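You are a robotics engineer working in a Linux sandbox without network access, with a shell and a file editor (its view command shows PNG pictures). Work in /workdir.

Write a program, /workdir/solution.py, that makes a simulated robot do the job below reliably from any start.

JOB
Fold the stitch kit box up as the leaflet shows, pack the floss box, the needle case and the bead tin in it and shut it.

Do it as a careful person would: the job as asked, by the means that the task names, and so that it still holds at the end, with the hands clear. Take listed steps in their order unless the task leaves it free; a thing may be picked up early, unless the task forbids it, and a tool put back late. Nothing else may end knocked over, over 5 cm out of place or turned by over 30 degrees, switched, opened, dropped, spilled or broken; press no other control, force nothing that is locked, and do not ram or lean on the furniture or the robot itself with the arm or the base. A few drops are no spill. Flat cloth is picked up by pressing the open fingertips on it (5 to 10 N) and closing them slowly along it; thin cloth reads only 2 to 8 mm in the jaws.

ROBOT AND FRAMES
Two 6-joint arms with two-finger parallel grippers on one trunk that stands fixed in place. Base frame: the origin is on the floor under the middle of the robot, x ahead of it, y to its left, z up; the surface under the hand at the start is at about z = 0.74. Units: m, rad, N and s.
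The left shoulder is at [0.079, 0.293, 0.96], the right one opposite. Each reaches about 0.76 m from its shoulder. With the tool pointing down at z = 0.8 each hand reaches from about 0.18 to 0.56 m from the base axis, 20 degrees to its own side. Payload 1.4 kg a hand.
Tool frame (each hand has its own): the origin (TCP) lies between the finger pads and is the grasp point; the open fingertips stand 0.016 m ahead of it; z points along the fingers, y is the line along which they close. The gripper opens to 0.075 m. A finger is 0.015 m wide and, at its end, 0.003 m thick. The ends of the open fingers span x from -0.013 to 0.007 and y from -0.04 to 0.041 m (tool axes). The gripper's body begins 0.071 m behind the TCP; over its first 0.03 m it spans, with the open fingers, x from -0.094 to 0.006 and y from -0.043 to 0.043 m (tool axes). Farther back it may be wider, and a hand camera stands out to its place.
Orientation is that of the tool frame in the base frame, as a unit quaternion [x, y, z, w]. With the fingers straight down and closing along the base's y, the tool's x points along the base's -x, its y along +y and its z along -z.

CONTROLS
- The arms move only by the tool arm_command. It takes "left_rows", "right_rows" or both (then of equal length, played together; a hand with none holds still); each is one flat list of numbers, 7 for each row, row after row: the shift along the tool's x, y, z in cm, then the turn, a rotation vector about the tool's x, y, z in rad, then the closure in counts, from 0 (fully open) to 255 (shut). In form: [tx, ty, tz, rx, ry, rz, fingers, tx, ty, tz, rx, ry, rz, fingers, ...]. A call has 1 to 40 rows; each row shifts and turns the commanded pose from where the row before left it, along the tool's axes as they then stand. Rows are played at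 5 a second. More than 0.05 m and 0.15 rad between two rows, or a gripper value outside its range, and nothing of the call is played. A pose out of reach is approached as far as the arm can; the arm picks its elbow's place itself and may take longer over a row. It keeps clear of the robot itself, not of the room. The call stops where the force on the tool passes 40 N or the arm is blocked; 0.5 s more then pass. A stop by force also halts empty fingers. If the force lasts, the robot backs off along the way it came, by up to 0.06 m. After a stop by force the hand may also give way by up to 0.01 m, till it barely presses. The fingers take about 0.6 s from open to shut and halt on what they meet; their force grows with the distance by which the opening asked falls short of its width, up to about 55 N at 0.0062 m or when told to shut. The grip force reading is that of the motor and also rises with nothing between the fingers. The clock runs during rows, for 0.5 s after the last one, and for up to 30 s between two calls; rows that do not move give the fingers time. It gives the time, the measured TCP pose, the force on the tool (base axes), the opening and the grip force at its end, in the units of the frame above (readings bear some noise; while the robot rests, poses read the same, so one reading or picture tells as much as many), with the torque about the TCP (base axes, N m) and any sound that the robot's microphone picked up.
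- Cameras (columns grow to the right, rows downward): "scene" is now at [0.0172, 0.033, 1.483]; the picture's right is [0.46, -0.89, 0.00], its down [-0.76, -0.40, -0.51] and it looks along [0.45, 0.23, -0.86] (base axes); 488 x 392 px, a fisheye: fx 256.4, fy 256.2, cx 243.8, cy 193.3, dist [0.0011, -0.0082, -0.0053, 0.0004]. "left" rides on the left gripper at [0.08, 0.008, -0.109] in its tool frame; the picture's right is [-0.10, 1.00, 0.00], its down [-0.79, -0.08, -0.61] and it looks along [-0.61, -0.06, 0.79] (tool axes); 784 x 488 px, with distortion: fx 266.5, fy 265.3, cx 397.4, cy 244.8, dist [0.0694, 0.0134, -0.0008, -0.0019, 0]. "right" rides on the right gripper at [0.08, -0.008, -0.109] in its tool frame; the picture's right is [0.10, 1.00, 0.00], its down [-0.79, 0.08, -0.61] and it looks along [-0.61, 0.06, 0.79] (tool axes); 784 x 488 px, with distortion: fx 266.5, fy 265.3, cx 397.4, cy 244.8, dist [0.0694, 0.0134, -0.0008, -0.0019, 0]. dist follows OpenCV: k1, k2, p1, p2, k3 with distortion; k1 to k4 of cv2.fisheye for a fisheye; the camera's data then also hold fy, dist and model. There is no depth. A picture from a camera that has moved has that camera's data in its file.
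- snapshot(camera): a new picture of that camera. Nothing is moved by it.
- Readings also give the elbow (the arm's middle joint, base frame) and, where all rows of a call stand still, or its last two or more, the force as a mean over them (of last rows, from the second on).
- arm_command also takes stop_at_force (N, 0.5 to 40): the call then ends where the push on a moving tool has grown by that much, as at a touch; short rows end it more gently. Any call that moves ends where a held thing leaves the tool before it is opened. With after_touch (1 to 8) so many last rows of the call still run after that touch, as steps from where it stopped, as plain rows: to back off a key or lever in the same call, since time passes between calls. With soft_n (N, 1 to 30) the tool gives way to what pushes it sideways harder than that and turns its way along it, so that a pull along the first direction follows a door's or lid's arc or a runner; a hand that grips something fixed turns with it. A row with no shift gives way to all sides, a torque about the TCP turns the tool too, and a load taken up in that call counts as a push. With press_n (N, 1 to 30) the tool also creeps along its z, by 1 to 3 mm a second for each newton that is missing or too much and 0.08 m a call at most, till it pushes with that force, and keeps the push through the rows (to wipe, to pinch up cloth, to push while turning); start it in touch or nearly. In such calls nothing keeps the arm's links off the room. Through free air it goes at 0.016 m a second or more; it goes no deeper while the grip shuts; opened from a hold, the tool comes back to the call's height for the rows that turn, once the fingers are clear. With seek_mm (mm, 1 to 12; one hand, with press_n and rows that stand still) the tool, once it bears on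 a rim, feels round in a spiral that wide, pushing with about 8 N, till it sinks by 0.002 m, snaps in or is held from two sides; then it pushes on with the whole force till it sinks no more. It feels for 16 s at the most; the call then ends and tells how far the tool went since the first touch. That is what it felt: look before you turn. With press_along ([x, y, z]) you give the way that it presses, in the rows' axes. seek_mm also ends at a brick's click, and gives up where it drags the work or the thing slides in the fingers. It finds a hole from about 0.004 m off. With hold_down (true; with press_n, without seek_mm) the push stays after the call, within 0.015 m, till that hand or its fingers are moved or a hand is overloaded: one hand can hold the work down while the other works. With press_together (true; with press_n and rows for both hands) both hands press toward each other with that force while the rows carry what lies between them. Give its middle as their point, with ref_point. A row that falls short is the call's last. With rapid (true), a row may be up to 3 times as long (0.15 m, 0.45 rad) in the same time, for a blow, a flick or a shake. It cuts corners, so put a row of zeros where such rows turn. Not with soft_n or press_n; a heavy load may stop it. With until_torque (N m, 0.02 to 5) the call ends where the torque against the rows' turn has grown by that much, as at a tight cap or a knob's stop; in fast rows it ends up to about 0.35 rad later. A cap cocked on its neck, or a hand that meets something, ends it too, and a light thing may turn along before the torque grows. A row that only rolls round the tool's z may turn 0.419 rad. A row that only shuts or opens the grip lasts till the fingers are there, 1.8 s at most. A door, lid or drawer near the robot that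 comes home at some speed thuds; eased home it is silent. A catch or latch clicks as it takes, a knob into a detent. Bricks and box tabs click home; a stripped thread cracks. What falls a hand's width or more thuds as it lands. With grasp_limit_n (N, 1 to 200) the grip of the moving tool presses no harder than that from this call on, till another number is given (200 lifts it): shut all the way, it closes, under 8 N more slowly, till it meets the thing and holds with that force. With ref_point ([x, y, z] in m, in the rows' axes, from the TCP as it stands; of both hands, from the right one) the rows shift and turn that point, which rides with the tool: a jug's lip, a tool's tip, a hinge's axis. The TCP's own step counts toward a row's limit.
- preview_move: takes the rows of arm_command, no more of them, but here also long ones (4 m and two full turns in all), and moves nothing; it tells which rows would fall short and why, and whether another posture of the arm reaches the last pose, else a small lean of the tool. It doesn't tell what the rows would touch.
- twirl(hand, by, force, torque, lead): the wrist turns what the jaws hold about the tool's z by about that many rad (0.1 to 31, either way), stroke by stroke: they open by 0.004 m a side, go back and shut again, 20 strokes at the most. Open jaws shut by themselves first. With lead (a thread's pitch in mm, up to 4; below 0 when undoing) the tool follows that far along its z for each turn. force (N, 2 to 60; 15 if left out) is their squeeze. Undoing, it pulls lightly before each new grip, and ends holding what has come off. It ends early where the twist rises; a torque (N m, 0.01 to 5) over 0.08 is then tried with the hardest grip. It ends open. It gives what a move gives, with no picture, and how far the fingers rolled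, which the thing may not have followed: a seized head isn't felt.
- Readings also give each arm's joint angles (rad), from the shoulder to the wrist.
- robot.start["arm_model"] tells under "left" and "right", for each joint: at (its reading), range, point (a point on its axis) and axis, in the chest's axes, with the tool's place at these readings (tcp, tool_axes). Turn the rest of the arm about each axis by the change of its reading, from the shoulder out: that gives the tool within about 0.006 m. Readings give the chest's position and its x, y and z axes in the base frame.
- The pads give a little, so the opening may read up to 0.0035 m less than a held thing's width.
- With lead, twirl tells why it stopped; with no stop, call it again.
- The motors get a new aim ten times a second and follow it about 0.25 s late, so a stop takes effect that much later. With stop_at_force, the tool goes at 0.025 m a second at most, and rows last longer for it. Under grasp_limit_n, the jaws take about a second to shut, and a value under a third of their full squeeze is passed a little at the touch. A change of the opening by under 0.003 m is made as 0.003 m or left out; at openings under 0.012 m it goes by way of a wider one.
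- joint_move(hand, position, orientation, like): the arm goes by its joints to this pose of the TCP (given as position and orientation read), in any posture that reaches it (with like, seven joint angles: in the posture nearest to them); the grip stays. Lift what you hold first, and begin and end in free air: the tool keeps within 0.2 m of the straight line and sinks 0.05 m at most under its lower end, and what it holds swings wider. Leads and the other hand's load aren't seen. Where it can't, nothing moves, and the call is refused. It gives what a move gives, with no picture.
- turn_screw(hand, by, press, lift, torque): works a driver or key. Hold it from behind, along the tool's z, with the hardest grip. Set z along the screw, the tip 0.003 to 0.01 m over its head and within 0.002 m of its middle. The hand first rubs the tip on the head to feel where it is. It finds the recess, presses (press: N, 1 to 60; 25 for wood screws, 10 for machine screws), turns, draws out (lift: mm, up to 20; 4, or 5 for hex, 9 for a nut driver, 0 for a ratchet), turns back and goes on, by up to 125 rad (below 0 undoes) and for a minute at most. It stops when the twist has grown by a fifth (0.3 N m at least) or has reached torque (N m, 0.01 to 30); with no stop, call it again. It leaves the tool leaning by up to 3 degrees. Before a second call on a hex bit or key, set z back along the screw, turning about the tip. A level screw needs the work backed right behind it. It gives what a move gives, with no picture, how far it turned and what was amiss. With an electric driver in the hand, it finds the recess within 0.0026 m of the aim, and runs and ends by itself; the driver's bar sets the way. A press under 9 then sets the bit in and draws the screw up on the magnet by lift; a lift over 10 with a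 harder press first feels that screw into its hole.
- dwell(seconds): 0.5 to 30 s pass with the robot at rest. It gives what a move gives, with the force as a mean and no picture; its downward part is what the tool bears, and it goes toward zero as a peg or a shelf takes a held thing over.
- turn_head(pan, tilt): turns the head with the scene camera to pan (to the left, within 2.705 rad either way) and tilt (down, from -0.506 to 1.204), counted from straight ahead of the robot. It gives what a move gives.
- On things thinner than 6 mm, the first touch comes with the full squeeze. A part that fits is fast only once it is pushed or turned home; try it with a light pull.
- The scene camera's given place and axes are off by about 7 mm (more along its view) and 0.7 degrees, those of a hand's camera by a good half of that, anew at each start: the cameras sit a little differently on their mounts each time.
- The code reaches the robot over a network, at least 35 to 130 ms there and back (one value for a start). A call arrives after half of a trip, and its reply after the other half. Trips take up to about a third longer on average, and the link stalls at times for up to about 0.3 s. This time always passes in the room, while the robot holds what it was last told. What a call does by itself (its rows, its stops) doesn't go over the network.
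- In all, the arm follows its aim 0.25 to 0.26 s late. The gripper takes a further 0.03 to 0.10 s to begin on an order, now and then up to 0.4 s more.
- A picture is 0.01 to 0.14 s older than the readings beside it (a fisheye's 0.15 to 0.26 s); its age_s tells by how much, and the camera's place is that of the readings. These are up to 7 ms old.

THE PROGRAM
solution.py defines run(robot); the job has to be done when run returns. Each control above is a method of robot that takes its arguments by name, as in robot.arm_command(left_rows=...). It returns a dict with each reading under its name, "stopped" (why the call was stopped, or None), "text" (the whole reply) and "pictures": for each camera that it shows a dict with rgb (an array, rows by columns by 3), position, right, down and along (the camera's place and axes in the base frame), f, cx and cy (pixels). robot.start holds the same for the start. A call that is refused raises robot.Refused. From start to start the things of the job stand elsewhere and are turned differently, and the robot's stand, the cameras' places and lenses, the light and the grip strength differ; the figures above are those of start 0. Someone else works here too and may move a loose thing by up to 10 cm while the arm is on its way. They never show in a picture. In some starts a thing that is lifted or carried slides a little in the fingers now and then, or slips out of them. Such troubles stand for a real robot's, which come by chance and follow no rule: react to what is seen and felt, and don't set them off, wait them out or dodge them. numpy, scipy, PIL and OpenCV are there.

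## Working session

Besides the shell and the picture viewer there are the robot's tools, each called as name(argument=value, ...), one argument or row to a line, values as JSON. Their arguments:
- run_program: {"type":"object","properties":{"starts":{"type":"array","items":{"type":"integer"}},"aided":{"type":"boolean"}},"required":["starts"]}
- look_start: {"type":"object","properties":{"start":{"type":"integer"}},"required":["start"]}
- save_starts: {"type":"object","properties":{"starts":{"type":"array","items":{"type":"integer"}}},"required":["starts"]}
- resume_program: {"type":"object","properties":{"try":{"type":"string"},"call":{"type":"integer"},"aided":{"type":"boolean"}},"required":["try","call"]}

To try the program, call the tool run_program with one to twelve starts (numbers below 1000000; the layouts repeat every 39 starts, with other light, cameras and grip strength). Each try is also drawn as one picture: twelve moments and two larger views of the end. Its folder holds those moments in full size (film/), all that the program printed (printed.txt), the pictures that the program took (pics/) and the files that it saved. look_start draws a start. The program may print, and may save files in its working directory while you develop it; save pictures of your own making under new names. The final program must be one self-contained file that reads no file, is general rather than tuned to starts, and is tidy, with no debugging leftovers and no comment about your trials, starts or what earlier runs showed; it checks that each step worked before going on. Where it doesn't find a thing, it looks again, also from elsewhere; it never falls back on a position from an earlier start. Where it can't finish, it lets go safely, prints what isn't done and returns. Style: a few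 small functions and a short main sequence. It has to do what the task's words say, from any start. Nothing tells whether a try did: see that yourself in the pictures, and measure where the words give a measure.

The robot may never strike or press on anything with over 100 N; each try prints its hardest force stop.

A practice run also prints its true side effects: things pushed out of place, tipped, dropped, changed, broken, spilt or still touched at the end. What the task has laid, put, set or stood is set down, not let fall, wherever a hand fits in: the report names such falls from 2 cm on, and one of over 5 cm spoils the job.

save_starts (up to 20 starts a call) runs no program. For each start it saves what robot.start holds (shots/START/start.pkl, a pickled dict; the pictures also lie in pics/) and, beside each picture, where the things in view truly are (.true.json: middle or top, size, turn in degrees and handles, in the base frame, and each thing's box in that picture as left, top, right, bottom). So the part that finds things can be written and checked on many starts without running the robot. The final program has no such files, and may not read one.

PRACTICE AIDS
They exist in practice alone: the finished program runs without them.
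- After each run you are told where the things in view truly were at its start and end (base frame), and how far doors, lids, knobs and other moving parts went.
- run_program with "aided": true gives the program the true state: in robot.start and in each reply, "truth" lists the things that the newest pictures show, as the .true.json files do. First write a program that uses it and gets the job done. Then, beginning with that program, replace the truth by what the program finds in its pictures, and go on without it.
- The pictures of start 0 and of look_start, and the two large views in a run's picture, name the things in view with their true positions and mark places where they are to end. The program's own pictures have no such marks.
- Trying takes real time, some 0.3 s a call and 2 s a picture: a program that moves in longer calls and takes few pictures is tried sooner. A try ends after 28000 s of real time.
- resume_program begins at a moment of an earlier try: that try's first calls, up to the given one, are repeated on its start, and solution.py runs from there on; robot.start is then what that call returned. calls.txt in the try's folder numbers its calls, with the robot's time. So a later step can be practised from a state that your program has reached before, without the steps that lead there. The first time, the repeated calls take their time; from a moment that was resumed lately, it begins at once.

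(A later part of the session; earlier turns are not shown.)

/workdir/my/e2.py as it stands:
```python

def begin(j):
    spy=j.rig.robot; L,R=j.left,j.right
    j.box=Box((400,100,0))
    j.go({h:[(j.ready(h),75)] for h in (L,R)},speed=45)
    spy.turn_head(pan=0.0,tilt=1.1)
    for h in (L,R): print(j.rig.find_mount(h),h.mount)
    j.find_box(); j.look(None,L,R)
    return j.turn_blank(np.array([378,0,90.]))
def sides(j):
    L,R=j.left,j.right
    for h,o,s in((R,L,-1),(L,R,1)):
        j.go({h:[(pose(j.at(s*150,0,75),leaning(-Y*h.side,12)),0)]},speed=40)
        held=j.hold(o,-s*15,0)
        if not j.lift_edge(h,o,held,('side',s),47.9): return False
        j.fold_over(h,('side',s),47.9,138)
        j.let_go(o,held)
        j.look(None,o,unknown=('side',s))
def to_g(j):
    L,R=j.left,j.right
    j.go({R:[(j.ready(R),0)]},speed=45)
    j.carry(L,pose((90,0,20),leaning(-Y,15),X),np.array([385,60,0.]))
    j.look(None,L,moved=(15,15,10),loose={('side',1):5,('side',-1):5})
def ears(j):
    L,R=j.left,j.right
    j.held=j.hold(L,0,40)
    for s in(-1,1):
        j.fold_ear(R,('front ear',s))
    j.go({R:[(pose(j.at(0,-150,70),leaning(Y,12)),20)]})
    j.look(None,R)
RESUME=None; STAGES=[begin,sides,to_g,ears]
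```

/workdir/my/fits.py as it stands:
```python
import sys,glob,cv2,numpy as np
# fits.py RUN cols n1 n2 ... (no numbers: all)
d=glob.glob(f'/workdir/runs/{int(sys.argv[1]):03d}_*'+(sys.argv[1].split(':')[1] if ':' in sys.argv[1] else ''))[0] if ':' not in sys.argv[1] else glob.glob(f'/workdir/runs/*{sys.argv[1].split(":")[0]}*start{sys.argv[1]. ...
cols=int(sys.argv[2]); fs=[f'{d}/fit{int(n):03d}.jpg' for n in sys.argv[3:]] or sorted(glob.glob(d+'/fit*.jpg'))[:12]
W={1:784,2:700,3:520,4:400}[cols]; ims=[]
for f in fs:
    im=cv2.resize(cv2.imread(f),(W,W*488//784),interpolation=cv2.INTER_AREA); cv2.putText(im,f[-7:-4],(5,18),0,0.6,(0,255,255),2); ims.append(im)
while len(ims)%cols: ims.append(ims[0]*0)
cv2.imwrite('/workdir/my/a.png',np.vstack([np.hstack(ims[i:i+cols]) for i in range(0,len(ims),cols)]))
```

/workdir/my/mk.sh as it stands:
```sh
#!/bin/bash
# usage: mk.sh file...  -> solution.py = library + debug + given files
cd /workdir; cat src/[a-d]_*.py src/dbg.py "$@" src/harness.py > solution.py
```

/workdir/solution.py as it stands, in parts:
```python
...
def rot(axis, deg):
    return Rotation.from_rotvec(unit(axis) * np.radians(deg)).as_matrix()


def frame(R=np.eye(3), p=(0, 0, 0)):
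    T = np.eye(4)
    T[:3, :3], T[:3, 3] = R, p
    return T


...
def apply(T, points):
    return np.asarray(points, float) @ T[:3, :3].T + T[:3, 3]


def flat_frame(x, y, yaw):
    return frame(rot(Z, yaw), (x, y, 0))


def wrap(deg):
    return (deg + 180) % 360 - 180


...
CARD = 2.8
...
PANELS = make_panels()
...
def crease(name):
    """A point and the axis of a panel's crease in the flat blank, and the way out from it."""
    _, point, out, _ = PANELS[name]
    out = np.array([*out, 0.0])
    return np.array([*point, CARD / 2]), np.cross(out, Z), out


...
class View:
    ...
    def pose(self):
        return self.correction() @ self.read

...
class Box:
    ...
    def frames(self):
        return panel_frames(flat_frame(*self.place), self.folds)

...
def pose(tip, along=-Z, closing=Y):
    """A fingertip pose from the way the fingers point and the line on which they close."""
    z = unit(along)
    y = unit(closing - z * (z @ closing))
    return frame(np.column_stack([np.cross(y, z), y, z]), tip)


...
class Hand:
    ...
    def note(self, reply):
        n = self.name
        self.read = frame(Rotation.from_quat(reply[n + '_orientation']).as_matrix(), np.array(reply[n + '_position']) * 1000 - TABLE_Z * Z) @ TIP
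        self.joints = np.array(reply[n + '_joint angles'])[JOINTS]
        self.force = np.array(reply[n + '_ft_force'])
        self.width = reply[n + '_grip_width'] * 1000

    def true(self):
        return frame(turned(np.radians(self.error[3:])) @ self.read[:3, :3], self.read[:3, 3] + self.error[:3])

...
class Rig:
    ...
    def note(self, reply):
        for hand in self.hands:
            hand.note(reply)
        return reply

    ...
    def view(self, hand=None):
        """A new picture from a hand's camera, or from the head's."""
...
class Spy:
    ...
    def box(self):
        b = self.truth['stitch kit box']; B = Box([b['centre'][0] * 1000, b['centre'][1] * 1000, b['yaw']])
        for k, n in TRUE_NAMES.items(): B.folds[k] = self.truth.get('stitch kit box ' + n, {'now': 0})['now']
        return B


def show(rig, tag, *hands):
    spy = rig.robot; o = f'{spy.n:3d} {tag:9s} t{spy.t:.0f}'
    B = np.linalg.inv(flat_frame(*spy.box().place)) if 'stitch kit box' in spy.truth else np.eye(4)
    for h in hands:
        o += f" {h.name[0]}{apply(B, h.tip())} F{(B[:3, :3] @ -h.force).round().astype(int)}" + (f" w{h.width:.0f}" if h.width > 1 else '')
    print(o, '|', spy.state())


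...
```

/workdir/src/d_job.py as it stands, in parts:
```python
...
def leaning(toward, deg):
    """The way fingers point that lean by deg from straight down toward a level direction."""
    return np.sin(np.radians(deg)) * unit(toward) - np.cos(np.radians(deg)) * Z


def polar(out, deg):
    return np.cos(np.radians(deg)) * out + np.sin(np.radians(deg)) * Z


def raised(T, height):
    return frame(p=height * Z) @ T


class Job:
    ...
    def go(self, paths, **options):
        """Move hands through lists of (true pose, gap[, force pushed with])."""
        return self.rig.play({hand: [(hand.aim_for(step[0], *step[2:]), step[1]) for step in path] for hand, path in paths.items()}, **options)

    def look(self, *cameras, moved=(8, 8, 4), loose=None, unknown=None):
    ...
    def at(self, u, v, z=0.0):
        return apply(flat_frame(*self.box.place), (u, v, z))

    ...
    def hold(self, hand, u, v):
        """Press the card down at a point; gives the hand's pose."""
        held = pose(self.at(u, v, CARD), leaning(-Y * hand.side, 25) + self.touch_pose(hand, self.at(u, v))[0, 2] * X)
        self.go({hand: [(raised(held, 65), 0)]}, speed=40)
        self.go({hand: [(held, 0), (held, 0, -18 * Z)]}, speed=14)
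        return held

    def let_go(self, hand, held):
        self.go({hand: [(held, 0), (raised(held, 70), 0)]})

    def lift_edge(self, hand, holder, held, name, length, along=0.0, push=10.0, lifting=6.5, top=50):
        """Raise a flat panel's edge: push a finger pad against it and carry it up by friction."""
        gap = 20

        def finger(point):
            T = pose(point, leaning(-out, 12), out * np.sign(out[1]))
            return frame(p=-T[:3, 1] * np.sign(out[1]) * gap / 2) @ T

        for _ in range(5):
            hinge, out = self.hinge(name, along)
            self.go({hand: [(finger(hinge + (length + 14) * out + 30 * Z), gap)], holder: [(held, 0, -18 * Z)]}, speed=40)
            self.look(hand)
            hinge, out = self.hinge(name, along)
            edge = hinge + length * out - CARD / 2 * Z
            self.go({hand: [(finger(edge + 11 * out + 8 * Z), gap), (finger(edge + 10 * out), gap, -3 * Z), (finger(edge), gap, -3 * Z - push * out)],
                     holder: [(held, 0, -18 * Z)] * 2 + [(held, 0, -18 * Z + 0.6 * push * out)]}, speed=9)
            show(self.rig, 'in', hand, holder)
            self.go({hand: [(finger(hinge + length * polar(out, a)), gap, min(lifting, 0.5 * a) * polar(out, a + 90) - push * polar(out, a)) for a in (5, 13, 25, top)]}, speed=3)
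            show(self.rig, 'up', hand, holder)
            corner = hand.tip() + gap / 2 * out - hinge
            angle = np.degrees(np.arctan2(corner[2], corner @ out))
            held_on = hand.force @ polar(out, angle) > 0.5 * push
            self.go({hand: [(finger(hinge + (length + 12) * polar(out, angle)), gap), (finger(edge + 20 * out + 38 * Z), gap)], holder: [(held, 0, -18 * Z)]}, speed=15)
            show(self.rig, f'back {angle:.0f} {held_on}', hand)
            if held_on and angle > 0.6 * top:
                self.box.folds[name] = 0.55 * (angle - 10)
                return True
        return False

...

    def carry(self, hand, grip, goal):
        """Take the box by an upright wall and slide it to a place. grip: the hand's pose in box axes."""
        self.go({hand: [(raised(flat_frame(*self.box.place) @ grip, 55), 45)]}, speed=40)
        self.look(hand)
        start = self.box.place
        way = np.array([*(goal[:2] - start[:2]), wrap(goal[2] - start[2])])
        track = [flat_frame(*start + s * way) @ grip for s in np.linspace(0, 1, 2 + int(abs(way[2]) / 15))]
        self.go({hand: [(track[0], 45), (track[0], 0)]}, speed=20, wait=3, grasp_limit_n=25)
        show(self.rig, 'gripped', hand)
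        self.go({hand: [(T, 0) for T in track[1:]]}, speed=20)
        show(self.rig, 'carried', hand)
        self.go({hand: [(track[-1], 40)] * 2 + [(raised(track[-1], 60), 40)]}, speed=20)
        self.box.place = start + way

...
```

View /workdir/start0/pics/000_scene.png

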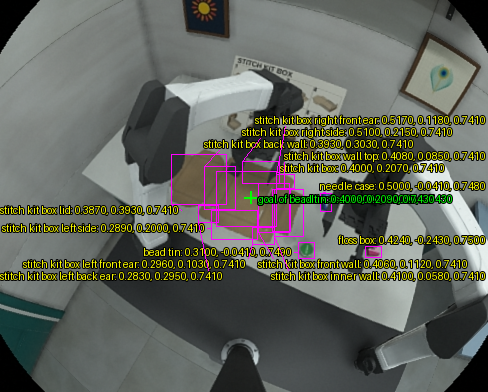

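```bash
cd /workdir; python3 my/fits.py 27 2 062 067 072 073; ls runs/027_start19/film; cat runs/027_start19/calls.txt | sed -n '55,75p' | cut -c1-200
```

```text
00_0s.png
01_4s.png
02_21s.png
03_27s.png
04_45s.png
05_55s.png
06_80s.png
07_90s.png
08_105s.png
09_111s.png
10_133s.png
11_136s.png
55 102.8 s arm_command
56 104.6 s arm_command
57 104.6 s snapshot
58 104.8 s snapshot
59 108.2 s arm_command
60 110.8 s arm_command
61 112.6 s arm_command
62 112.6 s snapshot
63 117.3 s arm_command
64 120.9 s dwell
65 122.7 s arm_command
66 124.5 s arm_command
67 124.6 s snapshot
68 129.2 s arm_command
69 132.7 s dwell
70 134.5 s arm_command
71 136.1 s arm_command
72 136.1 s snapshot
73 136.3 s snapshot
```

View /workdir/my/a.png

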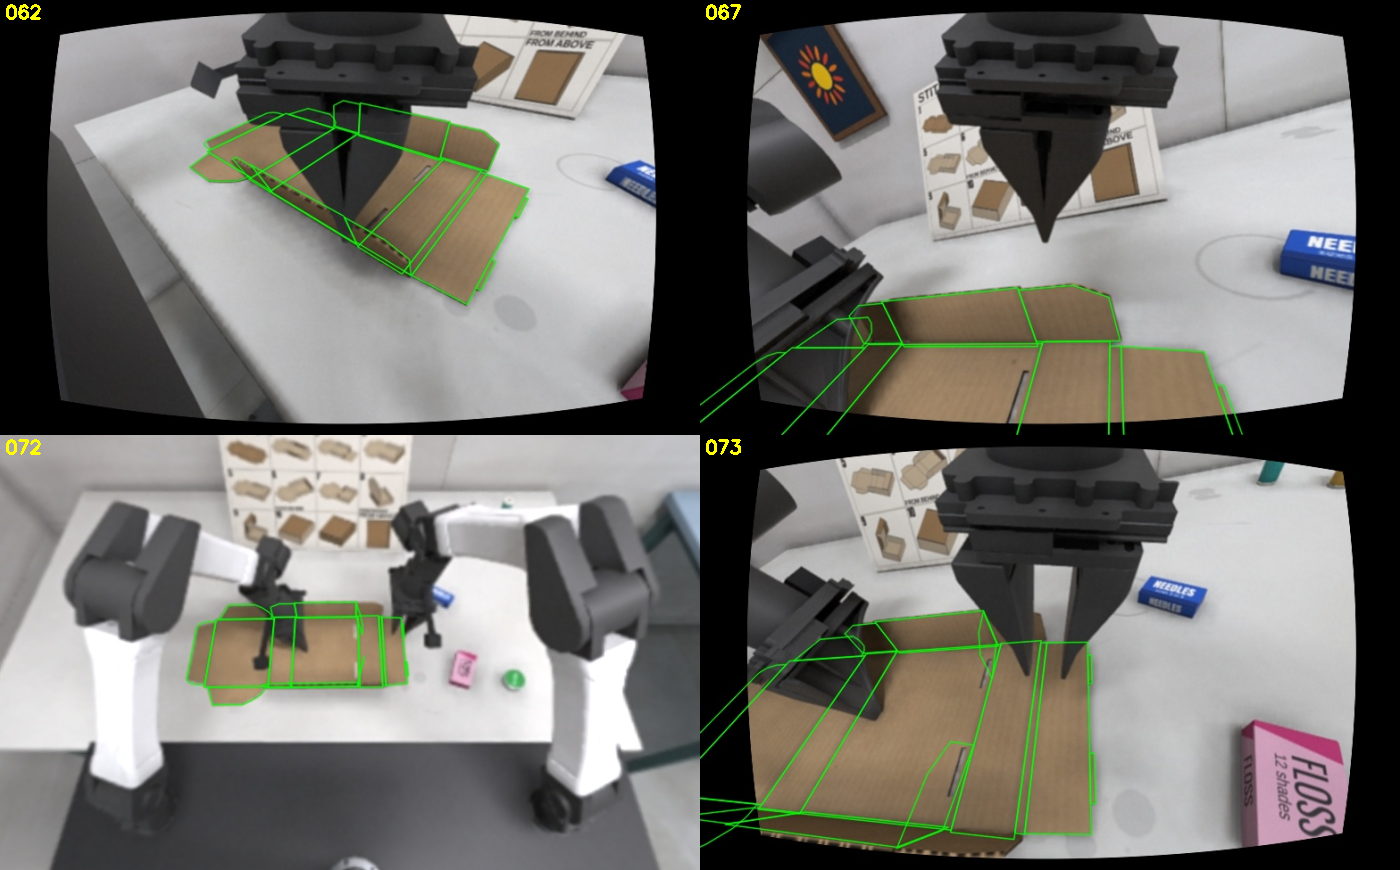

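```bash
cd /workdir; python3 - <<'E'
s=open('src/d_job.py').read()
i=s.index("    def carry(")
s=s[:i]+'''    def take(self, hand, grip):
        """Grip an upright wall. grip: the hand's pose in box axes."""
        self.go({hand: [(raised(flat_frame(*self.box.place) @ grip, 55), 45)]}, speed=40)
        self.look(hand)
        T = flat_frame(*self.box.place) @ grip
        self.go({hand: [(T, 45), (T, 0)]}, speed=20, wait=3, grasp_limit_n=30)
        show(self.rig, 'gripped', hand)

    def release(self, hand):
        T = hand.true()
        self.go({hand: [(T, 40)] * 2 + [(raised(T, 60), 40)]}, speed=20)

    def carry(self, hand, grip, goal):
        """Take the box by an upright wall and slide it to a place."""
        self.take(hand, grip)
        start = self.box.place
        way = np.array([*(goal[:2] - start[:2]), wrap(goal[2] - start[2])])
        self.go({hand: [(flat_frame(*start + s * way) @ grip, 0) for s in np.linspace(0, 1, 2 + int(abs(way[2]) / 15))[1:]]}, speed=20)
        show(self.rig, 'carried', hand)
        self.release(hand)
        self.box.place = start + way

    def fold_ear(self, hand, name, angle=138):
        """Swing an ear in round its upright crease with the shut fingers as a peg."""
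        def peg(turn, lift=0):
            T = self.box.frames()[PANELS[name][0]]
            point, axis, out = crease(name)
            root = apply(T, point + name[1] * 113 * X)
            radial, onward = (T[:3, :3] @ polar(out, a) for a in (turn, turn + 90))
            tip = root + 38 * radial - 10 * onward
            away = (root - hand.pivots[0]) * (1, 1, 0)
            lean = np.degrees(np.arcsin(np.clip((np.linalg.norm(away) - 440) / 186, 0, 0.8)))
            return pose(tip + lift * Z, leaning(away, lean) - 0.15 * hand.side * Y, rot(Z, -hand.side * 25 * (root[0] < 330)) @ Y), onward

        self.go({hand: [(peg(-25, 50)[0], 0)]}, speed=40)
        self.look(hand)
        self.go({hand: [(peg(-25, 45)[0], 0), (peg(-25)[0], 0)] + [(peg(a)[0], 0, 2 * peg(a)[1]) for a in (10, 35, 60)]}, speed=12)
        show(self.rig, 'ear60', hand)
        self.go({hand: [(peg(a)[0], 0, 2 * peg(a)[1]) for a in (85, 110, angle)]}, speed=12)
        show(self.rig, 'ear', hand)
        self.rig.note(self.rig.robot.dwell(seconds=3))
        self.go({hand: [(peg(100, 5)[0], 0), (peg(65, 15)[0], 0), (peg(60, 50)[0], 0)]}, speed=20)
        show(self.rig, 'off', hand)
        self.box.folds[name] = 0.57 * angle

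    def roll_front(self, hand):
        """Push the front wall up, the inner wall over and down, and squeeze the two together."""
        def fingers(s, z, lean, gap):
            T = pose(hinge - s * out + (z - CARD / 2) * Z, leaning(-out, lean), out * np.sign(out[1]))
            return frame(p=T[:3, 1] * np.sign(out[1]) * (gap / 2 + 1.5)) @ T

        hinge, out = self.hinge('front')
        self.go({hand: [(fingers(-122, 28, 42, 0), 0)]})
        self.look(hand, loose={'front': 10})
        hinge, out = self.hinge('front')
        path = [(fingers(-115, 4, 42, 0), 0), (fingers(-84, 5, 42, 0), 0, -2 * out)]
        for a in (20, 45, 70):
            p = 82 * polar(X, a) - 3 * polar(X, a + 90)
            path.append((fingers(-p[0], p[2], 42, 0), 0, 3 * polar(out, a + 90)))
        self.go({hand: path}, speed=10); show(self.rig, 'f70', hand)
        self.go({hand: [(fingers(5, 80, 35, 0), 0, -5 * out)]}, speed=10); show(self.rig, 'f90', hand)
        self.go({hand: [(fingers(22, 70, 25, 30), 30, -8 * out - 5 * Z)]}, speed=8); show(self.rig, 'f135', hand)
        self.go({hand: [(fingers(32, 52, 15, 42), 42, -5 * out - 10 * Z)]}, speed=8); show(self.rig, 'f180', hand)
        show(self.rig, 'look', hand); self.rig.view(hand)
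        self.go({hand: [(fingers(31, 30, 5, 38), 38, -2 * out - 10 * Z)]}, speed=8); show(self.rig, 'f220', hand)
        self.go({hand: [(fingers(20, 18, 0, 24), 24, -5 * Z)]}, speed=5); show(self.rig, 'f250', hand)
        self.go({hand: [(fingers(5, 15, 0, 0), 0)]}, speed=5, wait=4, grasp_limit_n=40); show(self.rig, 'shut', hand)
        self.rig.view(hand)
        self.release(hand); show(self.rig, 'rel', hand)
'''
open('src/d_job.py','w').write(s)
s=open('my/e2.py').read()
s=s[:s.index('def ears')]+'''def ears(j):
    L,R=j.left,j.right
    for s in(1,-1):
        j.take(L,pose((s*87,48,24),leaning(-Y,30),X)); j.box.folds['side',s]=90
        j.fold_ear(R,('front ear',s))
        j.release(L); j.box.folds['side',s]=78
    j.go({R:[(pose(j.at(0,-150,70),leaning(Y,12)),20)]})
    j.look(None,R)
def lift_front(j):
    L,R=j.left,j.right
    j.held=j.hold(L,0,20)
    j.lift_edge(R,L,j.held,'front',99.3,top=35,lifting=4)
def front(j):
    L,R=j.left,j.right
    j.roll_front(R)
    j.let_go(L,j.held)
    j.box.folds.update(front=90,top=90,inner=90)
    for s in(-1,1): j.box.folds['side',s]=j.box.folds['front ear',s]=90
    j.look(None,L,R)
'''
open('my/e2.py','w').write(s)
E
cat > my/r.sh <<'E'
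#!/bin/bash
# r.sh RESUME_PKL|None "stage,stage"
cd /workdir; R=None; [ "$1" != None ] && R="'/workdir/$(ls runs/$1.pkl)'"
echo "RESUME=$R; STAGES=[$2]" > my/_st.py; my/mk.sh my/e2.py my/_st.py; python3 -c "import ast;ast.parse(open('solution.py').read())"
E
chmod +x my/r.sh; my/r.sh '027*/to_g' ears,lift_front,front; tail -30 solution.py | head -4
```

```text
    for s in(-1,1): j.box.folds['side',s]=j.box.folds['front ear',s]=90
    j.look(None,L,R)
RESUME='/workdir/runs/027_start19/to_g.pkl'; STAGES=[ears,lift_front,front]
```

resume_program(
  try="027_start19",
  call=58,
  aided=true,
)

```text
start 19: the program ran to its end; ended at 234 s after 66 calls; force stops 0; side effects: none; picture: runs/028_start19/film.png
truly, at the start (base frame, m): stitch kit box middle [0.433, 0.048, 0.741], turned -1.0 degrees; floss box middle [0.342, -0.232, 0.75], turned 161.0 degrees; stitch kit box inside top [0.433, 0.05, 0.743], turned -1.0 degrees; needle case middle [0.529, -0.203, 0.748], turned -123.0 degrees; bead tin middle [0.316, -0.334, 0.749], turned -19.0 degrees; stitch kit box left side middle [0.322, 0.049, 0.741], turned to 0.0 degrees (shut 90.0, open 0.0); stitch kit box left front ear middle [0.321, -0.049, 0.741], turned to -0.0 degrees (shut 90.0, open 0.0); stitch kit box left back ear middle [0.323, 0.144, 0.741], turned to 0.0 degrees (shut 90.0, open 0.0); stitch kit box front wall middle [0.432, -0.048, 0.741], turned to -0.0 degrees (shut 90.0, open 0.0); stitch kit box wall top middle [0.432, -0.075, 0.741], turned to -0.0 degrees (shut 90.0, open 0.0); stitch kit box back wall middle [0.434, 0.144, 0.741], turned to -0.0 degrees (shut 90.0, open 0.0); stitch kit box inner wall middle [0.432, -0.102, 0.741], turned to 0.0 degrees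 (shut 90.0, open 0.0); stitch kit box left lid wing middle [0.334, 0.238, 0.741], turned to 0.0 degrees (shut 90.0, open 0.0); stitch kit box lid middle [0.435, 0.234, 0.741], turned to 0.0 degrees (shut 90.0, open 0.0); stitch kit box right side middle [0.544, 0.047, 0.741], turned to 0.0 degrees (shut 90.0, open 0.0); stitch kit box right front ear middle [0.543, -0.051, 0.741], turned to -0.0 degrees (shut 90.0, open 0.0)
truly, at the end (base frame, m): stitch kit box middle [0.394, 0.064, 0.741], turned 0.0 degrees; floss box middle [0.342, -0.232, 0.75], turned 161.0 degrees; stitch kit box inside top [0.394, 0.065, 0.743], turned 0.0 degrees; needle case middle [0.529, -0.203, 0.748], turned -123.0 degrees; bead tin middle [0.316, -0.334, 0.749], turned -19.0 degrees; stitch kit box inner wall middle [0.393, -0.061, 0.791], turned to 1.9 degrees (shut 90.0, open 0.0); stitch kit box left front ear middle [0.33, -0.006, 0.771], turned to 85.3 degrees (shut 90.0, open 0.0); stitch kit box front wall middle [0.394, -0.03, 0.752], turned to 25.9 degrees (shut 90.0, open 0.0); stitch kit box wall top middle [0.393, -0.052, 0.766], turned to 44.3 degrees (shut 90.0, open 0.0); stitch kit box right front ear middle [0.457, -0.007, 0.771], turned to 85.8 degrees (shut 90.0, open 0.0); stitch kit box back wall middle [0.395, 0.16, 0.742], turned to 0.1 degrees (shut 90.0, open 0.0); stitch kit box left side middle [0.302, 0.064, 0.765], turned to 77.2 degrees (shut 90.0, open 0.0); stitch kit box right side middle [0.486, 0.063, 0.765], turned to 77.3 degrees (shut 90.0, open 0.0); stitch kit box left back ear middle [0.303, 0.159, 0.765], turned to 0.1 degrees (shut 90.0, open 0.0); stitch kit box right back ear middle [0.486, 0.158, 0.765], turned to -0.3 degrees (shut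 90.0, open 0.0); stitch kit box lid middle [0.395, 0.25, 0.742], turned to -0.0 degrees (shut 90.0, open 0.0)
truly, parts that move: stitch kit box left side turns from 90 (shut) to 0 (open) degrees: 0 at the start, 0 to 132.1 on the way, 77.2 at the end; stitch kit box left front ear turns from 90 (shut) to 0 (open) degrees: -0 at the start, -0.1 to 151.5 on the way, 85.3 at the end; stitch kit box left back ear turns from 90 (shut) to 0 (open) degrees: 0 at the start, 0 to 0.2 on the way, 0.1 at the end; stitch kit box front wall turns from 90 (shut) to 0 (open) degrees: -0 at the start, -0.1 to 62.8 on the way, 25.9 at the end; stitch kit box wall top turns from 90 (shut) to 0 (open) degrees: -0 at the start, -0 to 78.1 on the way, 44.3 at the end; stitch kit box back wall turns from 90 (shut) to 0 (open) degrees: -0 at the start, -0.4 to 0.2 on the way, 0.1 at the end; stitch kit box inner wall turns from 90 (shut) to 0 (open) degrees: 0 at the start, -3.8 to 8.6 on the way, 1.9 at the end; stitch kit box left lid wing turns from 90 (shut) to 0 (open) degrees: 0 at the start, 0 to 0.1 on the way, 0.1 at the end
```

```bash
cd /workdir; cat runs/028_start19/log.txt; ls runs/028_start19/pics | tr '\n' ' '
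```

```text
===== ears
 60 look n135 place[389.4  57.    0.5] l[ 0.3 -4.5  2.7 -1.7 -2.8  0.2] | box[389.  59.   2.] 0 t0 LS76 RS78
 61 gripped   t111 l[87.  45.9 24.6] F[-1  1  0] w2 | box[389.  60.   2.] 0 t0 LS76 RS90
 63 look n85 place[387.6  57.4   0.5] r[ 1.1 -1.6 -1.   1.5 -0.1 -3. ] | box[389.  61.   2.] 0 t0 LS76 RS90
 64 ear60     t116 r[ 62.4 -91.1  27.4] F[-3 -1  1] | box[386.  62.   2.] -2 t0 LS76 RS90 RFE61
 65 ear       t118 r[ 65.5 -43.7  35.2] F[-3 -1  1] | box[387.  62.   2.] -1 t0 LS76 RS90 RFE151
 67 off       t124 r[ 59.3 -98.8  73.4] F[-1 -2  2] | box[387.  62.   1.] -1 t0 LS76? RS90 RFE86
 70 look n134 place[387.5  61.   -0.7] l[ 0.2 -6.8  4.9 -2.2 -2.5  0. ] | box[387.  62.   1.] -1 t0 LS76 RS79 RFE86
 71 gripped   t131 l[-85.   47.4  25.7] F[ 1 -1  0] w2 | box[387.  61.   2.] -1 t0 LS89 RS78 RFE86
 73 look n201 place[387.4  59.8   0.1] r[ 0.8  0.1 -4.2  0.7 -1.6 -2.4] | box[387.  61.   2.] -1 t0 LS89 RS78 RFE86?
 74 ear60     t136 r[-72.6 -89.7  34.8] F[ 9  6 -3] | box[397.  66.   2.] 1 t0 LS88 LFE64 RS78? RFE86
 75 ear       t138 r[-66.7 -51.1  30.8] F[ 4  7 -2] | box[395.  65.   2.] 0 t0 LS88 LFE152 RS78 RFE86
 77 off       t143 r[-68.  -99.9  75. ] F[-2 -1  2] | box[394.  64.   2.] 0 t0 LS88 LFE85 RS78? RFE86
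 81 look n519 place[393.8  61.   -0.3] h[-0.2  1.2 -6.2  0.1 -0.   0.1] r[-0.5  0.1 -0.7  0.1 -1.2 -4. ] | box[394.  64.   2.] 0 t0 LS77 LFE85 RS78 RFE86
##### ears call 81 t146 None box[394.  64.   2.] 0 t0 LS77 LFE85 RS78 RFE86
===== lift_front
 85 look n129 place[393.3  61.3   0.2] r[ 0.2 -0.2 -1.   0.1 -1.5 -3.7] | box[394.  64.   1.] 0 t0 LS77 LFE85 RS78 RFE86
 86 in        t157 r[   0.2 -159.     2.3] F[ 1 11 -2] w21 l[-0.4 15.9  4.5] F[  4  -7 -22] | box[394.  64.   1.] 0 t0 LS77 LFE85 RS78 RFE86
 87 up        t163 r[  7.8 -87.5  70.8] F[1 0 0] w20 l[-0.3 15.7  4.7] F[  1  -6 -20] | box[394.  64.   1.] 0 t0 WT20 LS77 LFE85 RS78 RFE86
 88 back 72 False t165 r[   1.1 -181.9   40.7] F[-2 -1 -1] w20 | box[394.  64.   1.] 0 t0 WT20 LS77 LFE85 RS78 RFE86
 90 look n96 place[392.5  66.1   0.4] r[ 0.9 -5.  -2.   0.3 -2.  -3.4] | box[394.  64.   1.] 0 t0 WT20 LS77 LFE85 RS78 RFE86
 91 in        t170 r[   0.6 -162.2    1.3] F[-2 12 -3] w21 l[-0.6 15.8  4.3] F[  1  -8 -21] | box[394.  64.   1.] 0 t0 WT6 IW-3 LS77 LFE85 RS78 RFE86
 92 up        t175 r[  3.2 -96.2  63.9] F[0 3 2] w20 l[-0.6 15.7  4.4] F[  2  -7 -21] | box[394.  64.   1.] 0 t0 FW42 WT56 IW9 LS77 LFE85 RS78 RFE86
 93 back 60 False t178 r[   1.2 -176.2   41.7] F[-3  0 -2] w20 | box[394.  64.   1.] 0 t0 FW13 WT25 LS77 LFE85 RS78 RFE86
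 95 look n71 place[391.6  64.1   0.2] r[ 1.5 -1.5 -1.1  0.7 -0.6 -2.8] | box[394.  64.   1.] 0 t0 FW11 WT24 LS77 LFE85 RS78 RFE86
 96 in        t182 r[  -0.5 -159.2    2.2] F[ 4 13 -2] w21 l[-0.6 15.7  4.6] F[  0  -7 -21] | box[394.  64.   1.] 0 t0 WT7 IW-4 LS77 LFE85 RS78 RFE86
 97 up        t187 r[  2.2 -94.8  62.2] F[-2  0  4] w20 l[-0.6 15.5  4.6] F[  0  -6 -19] | box[394.  64.   1.] 0 t0 FW51 WT37 IW4 LS77 LFE85 RS78 RFE86
 98 back 61 False t190 r[  -0.1 -177.5   42.5] F[ 2  0 -1] w20 | box[394.  64.   1.] 0 t0 FW16 WT22 LS77 LFE85 RS78 RFE86
100 look n73 place[391.1  64.3   0.4] r[ 1.6 -1.2 -0.2  0.7 -0.4 -2.6] | box[394.  64.   1.] 0 t0 FW16 WT22 LS77 LFE85 RS78 RFE86
101 in        t194 r[  -1.3 -181.1    1.9] F[ 3 19 -4] w19 l[-0.3 15.8  4.4] F[  2  -8 -20] | box[394.  64.   1.] 0 t0 WT12 IW-2 LS77 LFE85 RS78 RFE86
102 up        t199 r[  2.8 -91.5  67.5] F[1 2 1] w20 l[-0.3 15.7  4.5] F[  2  -7 -20] | box[394.  64.   1.] 0 t0 FW44 WT78 IW7 LS77 LFE85 RS78 RFE86
103 back 65 False t202 r[  -0.  -178.5   43.7] F[ 3  1 -1] w20 | box[394.  64.   1.] 0 t0 FW16 WT44 IW2 LS77 LFE85 RS78 RFE86
105 look n71 place[390.6  64.6   0.6] r[ 1.6 -1.2 -0.6  0.8 -0.4 -2.4] | box[394.  64.   1.] 0 t0 FW16 WT44 IW2 LS77 LFE85 RS78 RFE86
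106 in        t206 r[   1.8 -128.4   10.1] F[ 2  6 -2] w19 l[-0.4 15.4  4.3] F[  2  -9 -20] | box[394.  64.   1.] 0 t0 FW23 WT62 IW4 LS77 LFE85 RS78 RFE86
107 up        t212 r[  4.3 -91.   66.4] F[0 2 2] w20 l[-0.4 15.3  4.3] F[  2  -8 -20] | box[394.  64.   1.] 0 t0 FW63 WT57 IW3 LS77 LFE85 RS78 RFE86
108 back 65 False t214 r[   0.1 -174.5   43.7] F[ 0 -1 -3] w20 | box[394.  64.   1.] 0 t0 FW14 WT29 IW-1 LS77 LFE85 RS78 RFE86
##### lift_front call 108 t214 None box[394.  64.   1.] 0 t0 FW14 WT29 IW-1 LS77 LFE85 RS78 RFE86
===== front
110 look n156 place[391.1  64.4   0.9] FW0 r[ 0.6 -0.7  0.4 -0.   0.4 -1.5] | box[394.  64.   1.] 0 t0 FW24 WT34 LS77 LFE85 RS78 RFE86
111 f70       t220 r[ -1.9 -92.7  81.8] F[2 2 0] | box[394.  64.   1.] 0 t0 FW46 WT58 IW4 LS77 LFE85 RS78 RFE86
112 f90       t222 r[ -1.  -44.1  95. ] F[2 2 0] | box[394.  64.   1.] 0 t0 FW31 WT44 IW2 LS77 LFE85 RS78 RFE86
113 f135      t223 r[ -3.8 -32.3  66.2] F[ 8  4 -1] w30 | box[394.  64.   1.] 0 t0 FW31 WT44 IW2 LS77 LFE85 RS78 RFE86
114 f180      t226 r[ -7.1 -48.9  22.3] F[ 2  2 -1] w43 | box[394.  64.   1.] 0 t0 FW31 WT44 IW2 LS77 LFE85 RS78 RFE86
114 look      t226 r[ -7.1 -48.9  22.3] F[ 2  2 -1] w43 | box[394.  64.   1.] 0 t0 FW31 WT44 IW2 LS77 LFE85 RS78 RFE86
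116 f220      t227 r[ -6.7 -56.8   8.5] F[ 5  4 -3] w37 | box[394.  64.   1.] 0 t0 FW28 WT44 IW2 LS77 LFE85 RS78 RFE86
117 f250      t228 r[ -4.3 -61.8   5.9] F[3 2 0] w24 | box[394.  64.   1.] 0 t0 FW28 WT44 IW2 LS77 LFE85 RS78 RFE87
118 shut      t230 r[ -3.8 -66.6  10.9] F[-2 -2  0] | box[394.  64.   1.] 0 t0 FW28 WT44 IW2 LS77 LFE85 RS77 RFE86
120 rel       t232 r[ -5.1 -66.1  66.4] F[2 1 2] w40 | box[394.  64.   1.] 0 t0 FW26 WT44 IW2 LS77 LFE85 RS77 RFE86
124 look n325 place[394.3  62.4  -0.3] h[-0.2  1.2 -6.2  0.1 -0.   0.1] l[ 1.  -3.7  3.  -1.8 -2.  -0.3] r[-1.9 -1.9 -2.9  1.5  1.5 -2.6] | box[394.  64.   1.] 0 t0 FW26 WT44 IW2 LS77 LFE85 RS77 RFE86
##### front call 124 t234 None box[394.  64.   1.] 0 t0 FW26 WT44 IW2 LS77 LFE85 RS77 RFE86
074_left.json 074_left.png 076_left.json 076_left.png 080_right.json 080_right.png 089_left.json 089_left.png 093_right.json 093_right.png 101_scene.json 101_scene.png 102_right.json 102_right.png 106_right.json 106_right.png 113_right.json 113_right.png 119_right.json 119_right.png 125_right.json 125_right.png 131_right.json 131_right.png 137_right.json 137_right.png 143_right.json 143_right.png 147_right.json 147_right.png 150_scene.json 150_scene.png 151_left.json 151_left.png 152_right.json 152_right.png 
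```

View /workdir/runs/028_start19/film.png

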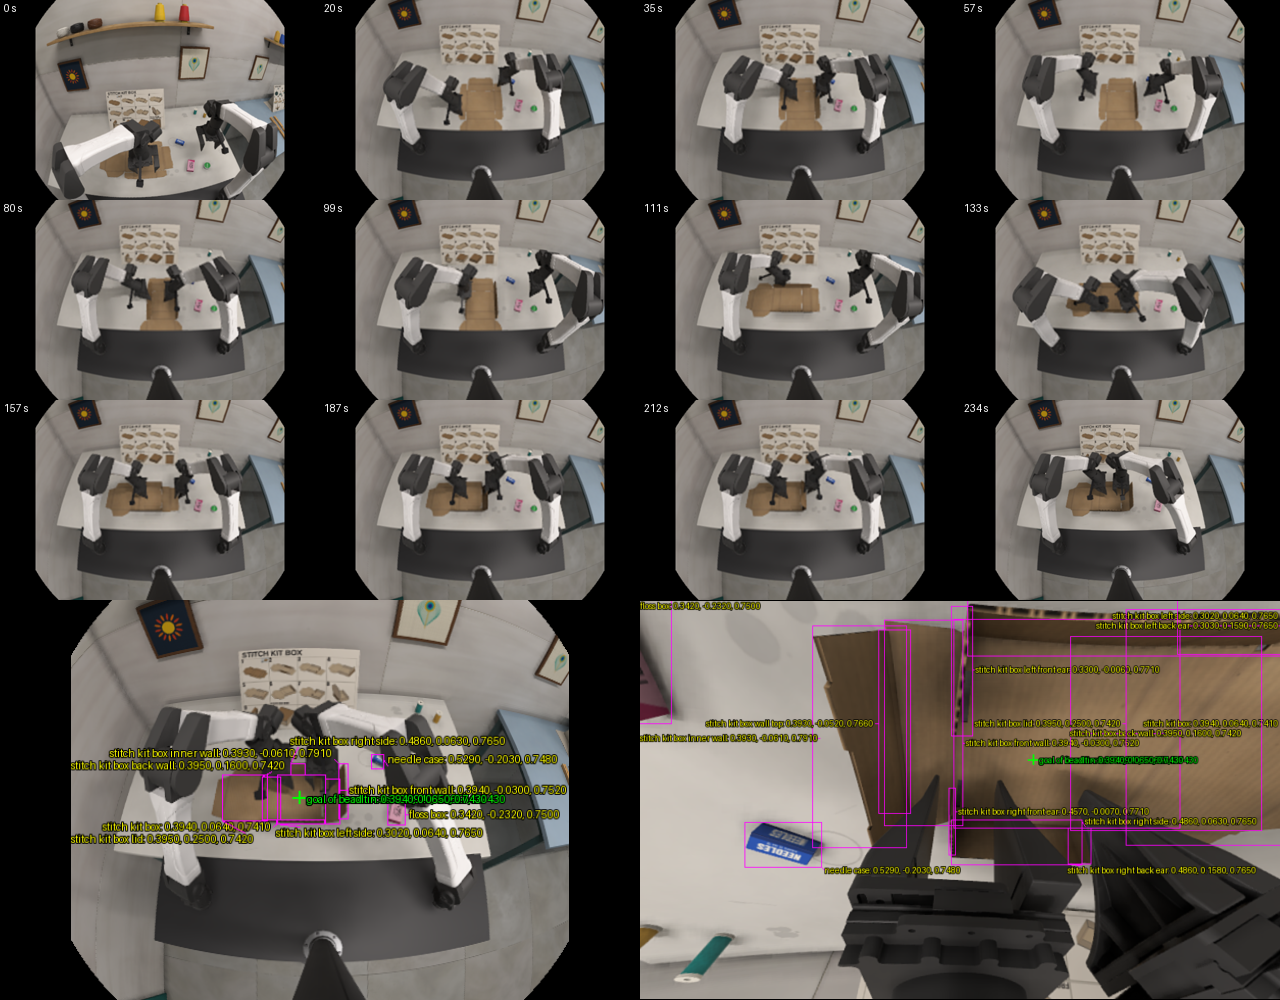

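```bash
cd /workdir; sed -n '1,3p;57,62p;80,82p' runs/028_start19/calls.txt; python3 - <<'E'
s=open('src/d_job.py').read()
i=s.index("        path = [(fingers(-115, 4")
s=s[:i]+'''        self.go({hand: [(fingers(-115, 4, 42, 0), 0), (fingers(-84, 5, 42, 0), 0, -1 * out), (fingers(-60, 26, 42, 0), 0, -1 * out + 1 * Z)]}, speed=10); show(self.rig, 'f30', hand)
        self.go({hand: [(fingers(-30, 33, 42, 0), 0, -2.5 * out + 1.5 * Z)]}, speed=10); show(self.rig, 'f60', hand)
        self.go({hand: [(fingers(-3, 33, 35, 0), 0, -5 * out)]}, speed=10); show(self.rig, 'f90', hand)
        self.go({hand: [(fingers(-3, 52, 30, 0), 0, -3 * out), (fingers(10, 62, 25, 0), 0, -3 * out - 2 * Z)]}, speed=8); show(self.rig, 'f120', hand)
        self.go({hand: [(fingers(22, 60, 20, 30), 30, -4 * out - 3 * Z)]}, speed=6); show(self.rig, 'f150', hand)
        self.go({hand: [(fingers(30, 52, 15, 42), 42, -2 * out - 5 * Z)]}, speed=6); show(self.rig, 'f180', hand)
        self.rig.view(hand)
        self.go({hand: [(fingers(31, 32, 5, 38), 38, -1 * out - 7 * Z)]}, speed=6); show(self.rig, 'f220', hand)
        self.go({hand: [(fingers(22, 22, 0, 26), 26, -4 * Z)]}, speed=5); show(self.rig, 'f250', hand)
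        self.rig.view(hand)
        self.go({hand: [(fingers(5, 17, 0, 0), 0)]}, speed=3, wait=4, grasp_limit_n=50); show(self.rig, 'shut', hand)
        self.rig.view(hand)
        self.release(hand); show(self.rig, 'rel', hand)
'''
s=s.replace("top=50):","top=50, tries=5):").replace("for _ in range(5):\n            hinge","for _ in range(tries):\n            hinge")
open('src/d_job.py','w').write(s)
E
sed -i 's/top=35,lifting=4)/top=25,lifting=4,tries=1)/' my/e2.py; my/r.sh '028*/ears' lift_front,front
```

```text
1 1.9 s arm_command
2 3.2 s turn_head
3 3.3 s snapshot
57 104.6 s snapshot
58 104.8 s snapshot
59 106.0 s arm_command
60 106.0 s snapshot
61 110.7 s arm_command
62 112.9 s arm_command
80 146.3 s snapshot
81 146.5 s snapshot
82 149.9 s arm_command
```

resume_program(
  try="028_start19",
  call=81,
  aided=true,
)

```text
start 19: the program ran to its end; ended at 185 s after 26 calls; force stops 0; side effects: none; picture: runs/029_start19/film.png
truly, at the start (base frame, m): stitch kit box middle [0.433, 0.048, 0.741], turned -1.0 degrees; floss box middle [0.342, -0.232, 0.75], turned 161.0 degrees; stitch kit box inside top [0.433, 0.05, 0.743], turned -1.0 degrees; needle case middle [0.529, -0.203, 0.748], turned -123.0 degrees; bead tin middle [0.316, -0.334, 0.749], turned -19.0 degrees; stitch kit box left side middle [0.322, 0.049, 0.741], turned to 0.0 degrees (shut 90.0, open 0.0); stitch kit box left front ear middle [0.321, -0.049, 0.741], turned to -0.0 degrees (shut 90.0, open 0.0); stitch kit box left back ear middle [0.323, 0.144, 0.741], turned to 0.0 degrees (shut 90.0, open 0.0); stitch kit box front wall middle [0.432, -0.048, 0.741], turned to -0.0 degrees (shut 90.0, open 0.0); stitch kit box wall top middle [0.432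, -0.075, 0.741], turned to -0.0 degrees (shut 90.0, open 0.0); stitch kit box back wall middle [0.434, 0.144, 0.741], turned to -0.0 degrees (shut 90.0, open 0.0); stitch kit box inner wall middle [0.432, -0.102, 0.741], turned to 0.0 degrees (shut 90.0, open 0.0); stitch kit box left lid wing middle [0.334, 0.238, 0.741], turned to 0.0 degrees (shut 90.0, open 0.0); stitch kit box lid middle [0.435, 0.234, 0.741], turned to 0.0 degrees (shut 90.0, open 0.0); stitch kit box right side middle [0.544, 0.047, 0.741], turned to 0.0 degrees (shut 90.0, open 0.0); stitch kit box right front ear middle [0.543, -0.051, 0.741], turned to -0.0 degrees (shut 90.0, open 0.0)
truly, at the end (base frame, m): stitch kit box middle [0.394, 0.065, 0.741], turned 0.0 degrees; floss box middle [0.342, -0.232, 0.75], turned 161.0 degrees; stitch kit box inside top [0.394, 0.067, 0.743], turned 0.0 degrees; needle case middle [0.529, -0.203, 0.748], turned -123.0 degrees; bead tin middle [0.316, -0.334, 0.749], turned -19.0 degrees; stitch kit box inner wall middle [0.393, -0.031, 0.814], turned to 1.4 degrees (shut 90.0, open 0.0); stitch kit box wall top middle [0.393, -0.03, 0.787], turned to 23.1 degrees (shut 90.0, open 0.0); stitch kit box front wall middle [0.393, -0.018, 0.763], turned to 62.1 degrees (shut 90.0, open 0.0); stitch kit box back wall middle [0.394, 0.161, 0.742], turned to 0.1 degrees (shut 90.0, open 0.0); stitch kit box right front ear middle [0.465, -0.004, 0.776], turned to 88.6 degrees (shut 90.0, open 0.0); stitch kit box left front ear middle [0.321, -0.004, 0.776], turned to 87.8 degrees (shut 90.0, open 0.0); stitch kit box left side middle [0.296, 0.065, 0.763], turned to 61.7 degrees (shut 90.0, open 0.0); stitch kit box right side middle [0.491, 0.064,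 0.763], turned to 62.9 degrees (shut 90.0, open 0.0); stitch kit box left back ear middle [0.297, 0.161, 0.763], turned to 0.1 degrees (shut 90.0, open 0.0); stitch kit box right back ear middle [0.492, 0.159, 0.763], turned to -0.3 degrees (shut 90.0, open 0.0); stitch kit box lid middle [0.395, 0.251, 0.742], turned to -0.0 degrees (shut 90.0, open 0.0)
truly, parts that move: stitch kit box left side turns from 90 (shut) to 0 (open) degrees: 0 at the start, 0 to 89.1 on the way, 61.7 at the end; stitch kit box left front ear turns from 90 (shut) to 0 (open) degrees: -0 at the start, -0 to 151.5 on the way, 87.8 at the end; stitch kit box left back ear turns from 90 (shut) to 0 (open) degrees: 0 at the start, 0 to 0.1 on the way, 0.1 at the end; stitch kit box front wall turns from 90 (shut) to 0 (open) degrees: -0 at the start, -0 to 111.4 on the way, 62.1 at the end; stitch kit box wall top turns from 90 (shut) to 0 (open) degrees: -0 at the start, -0 to 43.1 on the way, 23.1 at the end; stitch kit box back wall turns from 90 (shut) to 0 (open) degrees: -0 at the start, -0.4 to 0.2 on the way, 0.1 at the end; stitch kit box inner wall turns from 90 (shut) to 0 (open) degrees: 0 at the start, -1.5 to 7.8 on the way, 1.4 at the end; stitch kit box left lid wing turns from 90 (shut) to 0 (open) degrees: 0 at the start, 0 to 0.1 on the way, 0.1 at the end
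```

```bash
cd /workdir; cat runs/029_start19/log.txt
```

```text
===== lift_front
 85 look n128 place[393.4  61.3   0.2] r[ 0.1 -0.2 -0.6  0.1 -1.5 -3.7] | box[394.  64.   1.] 0 t0 LS77 LFE85 RS78 RFE86
 86 in        t157 r[  -0.3 -158.6    2.6] F[ 0 12 -2] w21 l[-0.2 16.6  4.7] F[  1  -7 -20] | box[394.  64.   1.] 0 t0 LS77 LFE85 RS78 RFE86
 87 up        t162 r[  2.2 -98.9  61.3] F[4 2 1] w20 l[-0.2 16.5  4.7] F[  2  -6 -20] | box[394.  64.   1.] 0 t0 WT21 IW-2 LS77 LFE85 RS78 RFE86
 88 back 60 False t164 r[   1.8 -182.4   42.6] F[-3 -1 -1] w20 | box[394.  64.   1.] 0 t0 WT21 IW-2 LS77 LFE85 RS78 RFE86
##### lift_front call 88 t164 None box[394.  64.   1.] 0 t0 WT21 IW-2 LS77 LFE85 RS78 RFE86
===== front
 90 look n188 place[393.4  63.2   0.1] FW0 r[ 0.  -2.   0.5 -0.2  0.5 -2.4] | box[394.  64.   1.] 0 t0 WT21 IW-2 LS77 LFE85 RS78 RFE86
 91 f30       t169 r[  -0.8 -136.5   24.9] F[-1  4  2] | box[394.  64.   1.] 0 t0 FW7 WT43 IW8 LS77 LFE85 RS78 RFE86
 92 f60       t170 r[   0.1 -115.3   30.9] F[5 8 0] | box[394.  64.   1.] 0 t0 FW34 WT32 IW1 LS77 LFE85 RS78 RFE86
 93 f90       t172 r[  1.4 -72.1  41.6] F[-2  5  0] | box[394.  65.   1.] 0 t0 FW94 WT22 IW1 LS76 LFE108 RS78 RFE110
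 94 f120      t173 r[ -1.9 -74.1  49.3] F[4 7 0] | box[394.  65.   1.] 0 t0 FW92 WT22 IW1 LS76 LFE97 RS78 RFE98
 95 f150      t174 r[ -2.8 -83.9  45.3] F[ 1  7 -1] w30 | box[394.  65.   1.] 0 t0 FW98 WT22 IW1 LS73 LFE126 RS76 RFE135
 96 f180      t175 r[ -3.  -84.8  44.1] F[ 0  6 -6] w42 | box[394.  65.   1.] 0 t0 FW105 WT22 IW1 LS67 LFE148 RS68 RFE148
 98 f220      t177 r[ -2.8 -80.8  46.4] F[  3   7 -14] w38 | box[394.  65.   1.] 0 t0 FW110 WT22 IW1 LS61 LFE151 RS61 RFE152
 99 f250      t178 r[ -2.4 -74.7  47.7] F[  3   4 -12] w26 | box[394.  65.   1.] 0 t0 FW111 WT22 IW1 LS58 LFE150 RS58 RFE150
101 shut      t180 r[ -1.5 -63.8  48.6] F[ -1   0 -10] | box[394.  65.   1.] 0 t0 FW109 WT22 IW1 LS58 LFE140 RS58 RFE141
103 rel       t182 r[  0.3 -68.8 104.6] F[0 2 2] w40 | box[394.  65.   1.] 0 t0 FW63 WT23 IW1 LS62 LFE89 RS63 RFE90
107 look n273 place[387.3  62.9  -2. ] h[-0.2  1.2 -6.2  0.1 -0.   0.1] l[ 0.2 -5.5  2.8 -1.9 -1.5 -1.2] r[ 1.1 -4.7  1.1  0.1 -0.3 -4.3] | box[394.  65.   1.] 0 t0 FW62 WT23 IW1 LS62 LFE88 RS63 RFE89
##### front call 107 t184 None box[394.  65.   1.] 0 t0 FW62 WT23 IW1 LS62 LFE88 RS63 RFE89
```

```bash
cd /workdir; python3 - <<'E'
s=open('src/d_job.py').read()
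i=s.index("        self.go({hand: [(fingers(-115, 4, 42, 0), 0)")
s=s[:i]+'''        def step(front, top, lean, gap, radius=37, force=3.5, along=0.0):
            way = front + top
            p = 48 * polar(X, front) + radius * polar(X, way) - 3 * polar(X, way + 90)
            return fingers(-p[0], p[2] + CARD / 2, lean, gap), gap, force * polar(out, way + 90) + along * polar(out, way)

        self.go({hand: [(fingers(-115, 4, 42, 0), 0), (fingers(-88, 4, 42, 0), 0, -1 * out), step(4, 30, 42, 0, force=2), step(6, 55, 42, 0, force=3), step(7, 85, 42, 0)]}, speed=8); show(self.rig, 'a1', hand)
        self.go({hand: [step(25, 85, 42, 0, along=1)]}, speed=6); show(self.rig, 'a25', hand)
        self.go({hand: [step(45, 85, 42, 20, along=0.5)]}, speed=6); show(self.rig, 'a45', hand)
        self.go({hand: [step(65, 85, 40, 48)]}, speed=6); show(self.rig, 'a65', hand)
        self.go({hand: [step(86, 88, 30, 44)]}, speed=6); show(self.rig, 'a88', hand)
        self.rig.view(hand)
        self.go({hand: [(fingers(33, 32, 10, 34), 34, -4.5 * Z)]}, speed=6); show(self.rig, 'f220', hand)
        self.go({hand: [(fingers(24, 22, 0, 26), 26, -3 * Z)]}, speed=5); show(self.rig, 'f250', hand)
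        self.rig.view(hand)
        self.go({hand: [(fingers(5, 17, 0, 0), 0)]}, speed=3, wait=4, grasp_limit_n=50); show(self.rig, 'shut', hand)
        self.rig.view(hand)
        self.release(hand); show(self.rig, 'rel', hand)
'''
open('src/d_job.py','w').write(s)
E
my/r.sh '029*/lift_front' front
```

```text
(no output)
```

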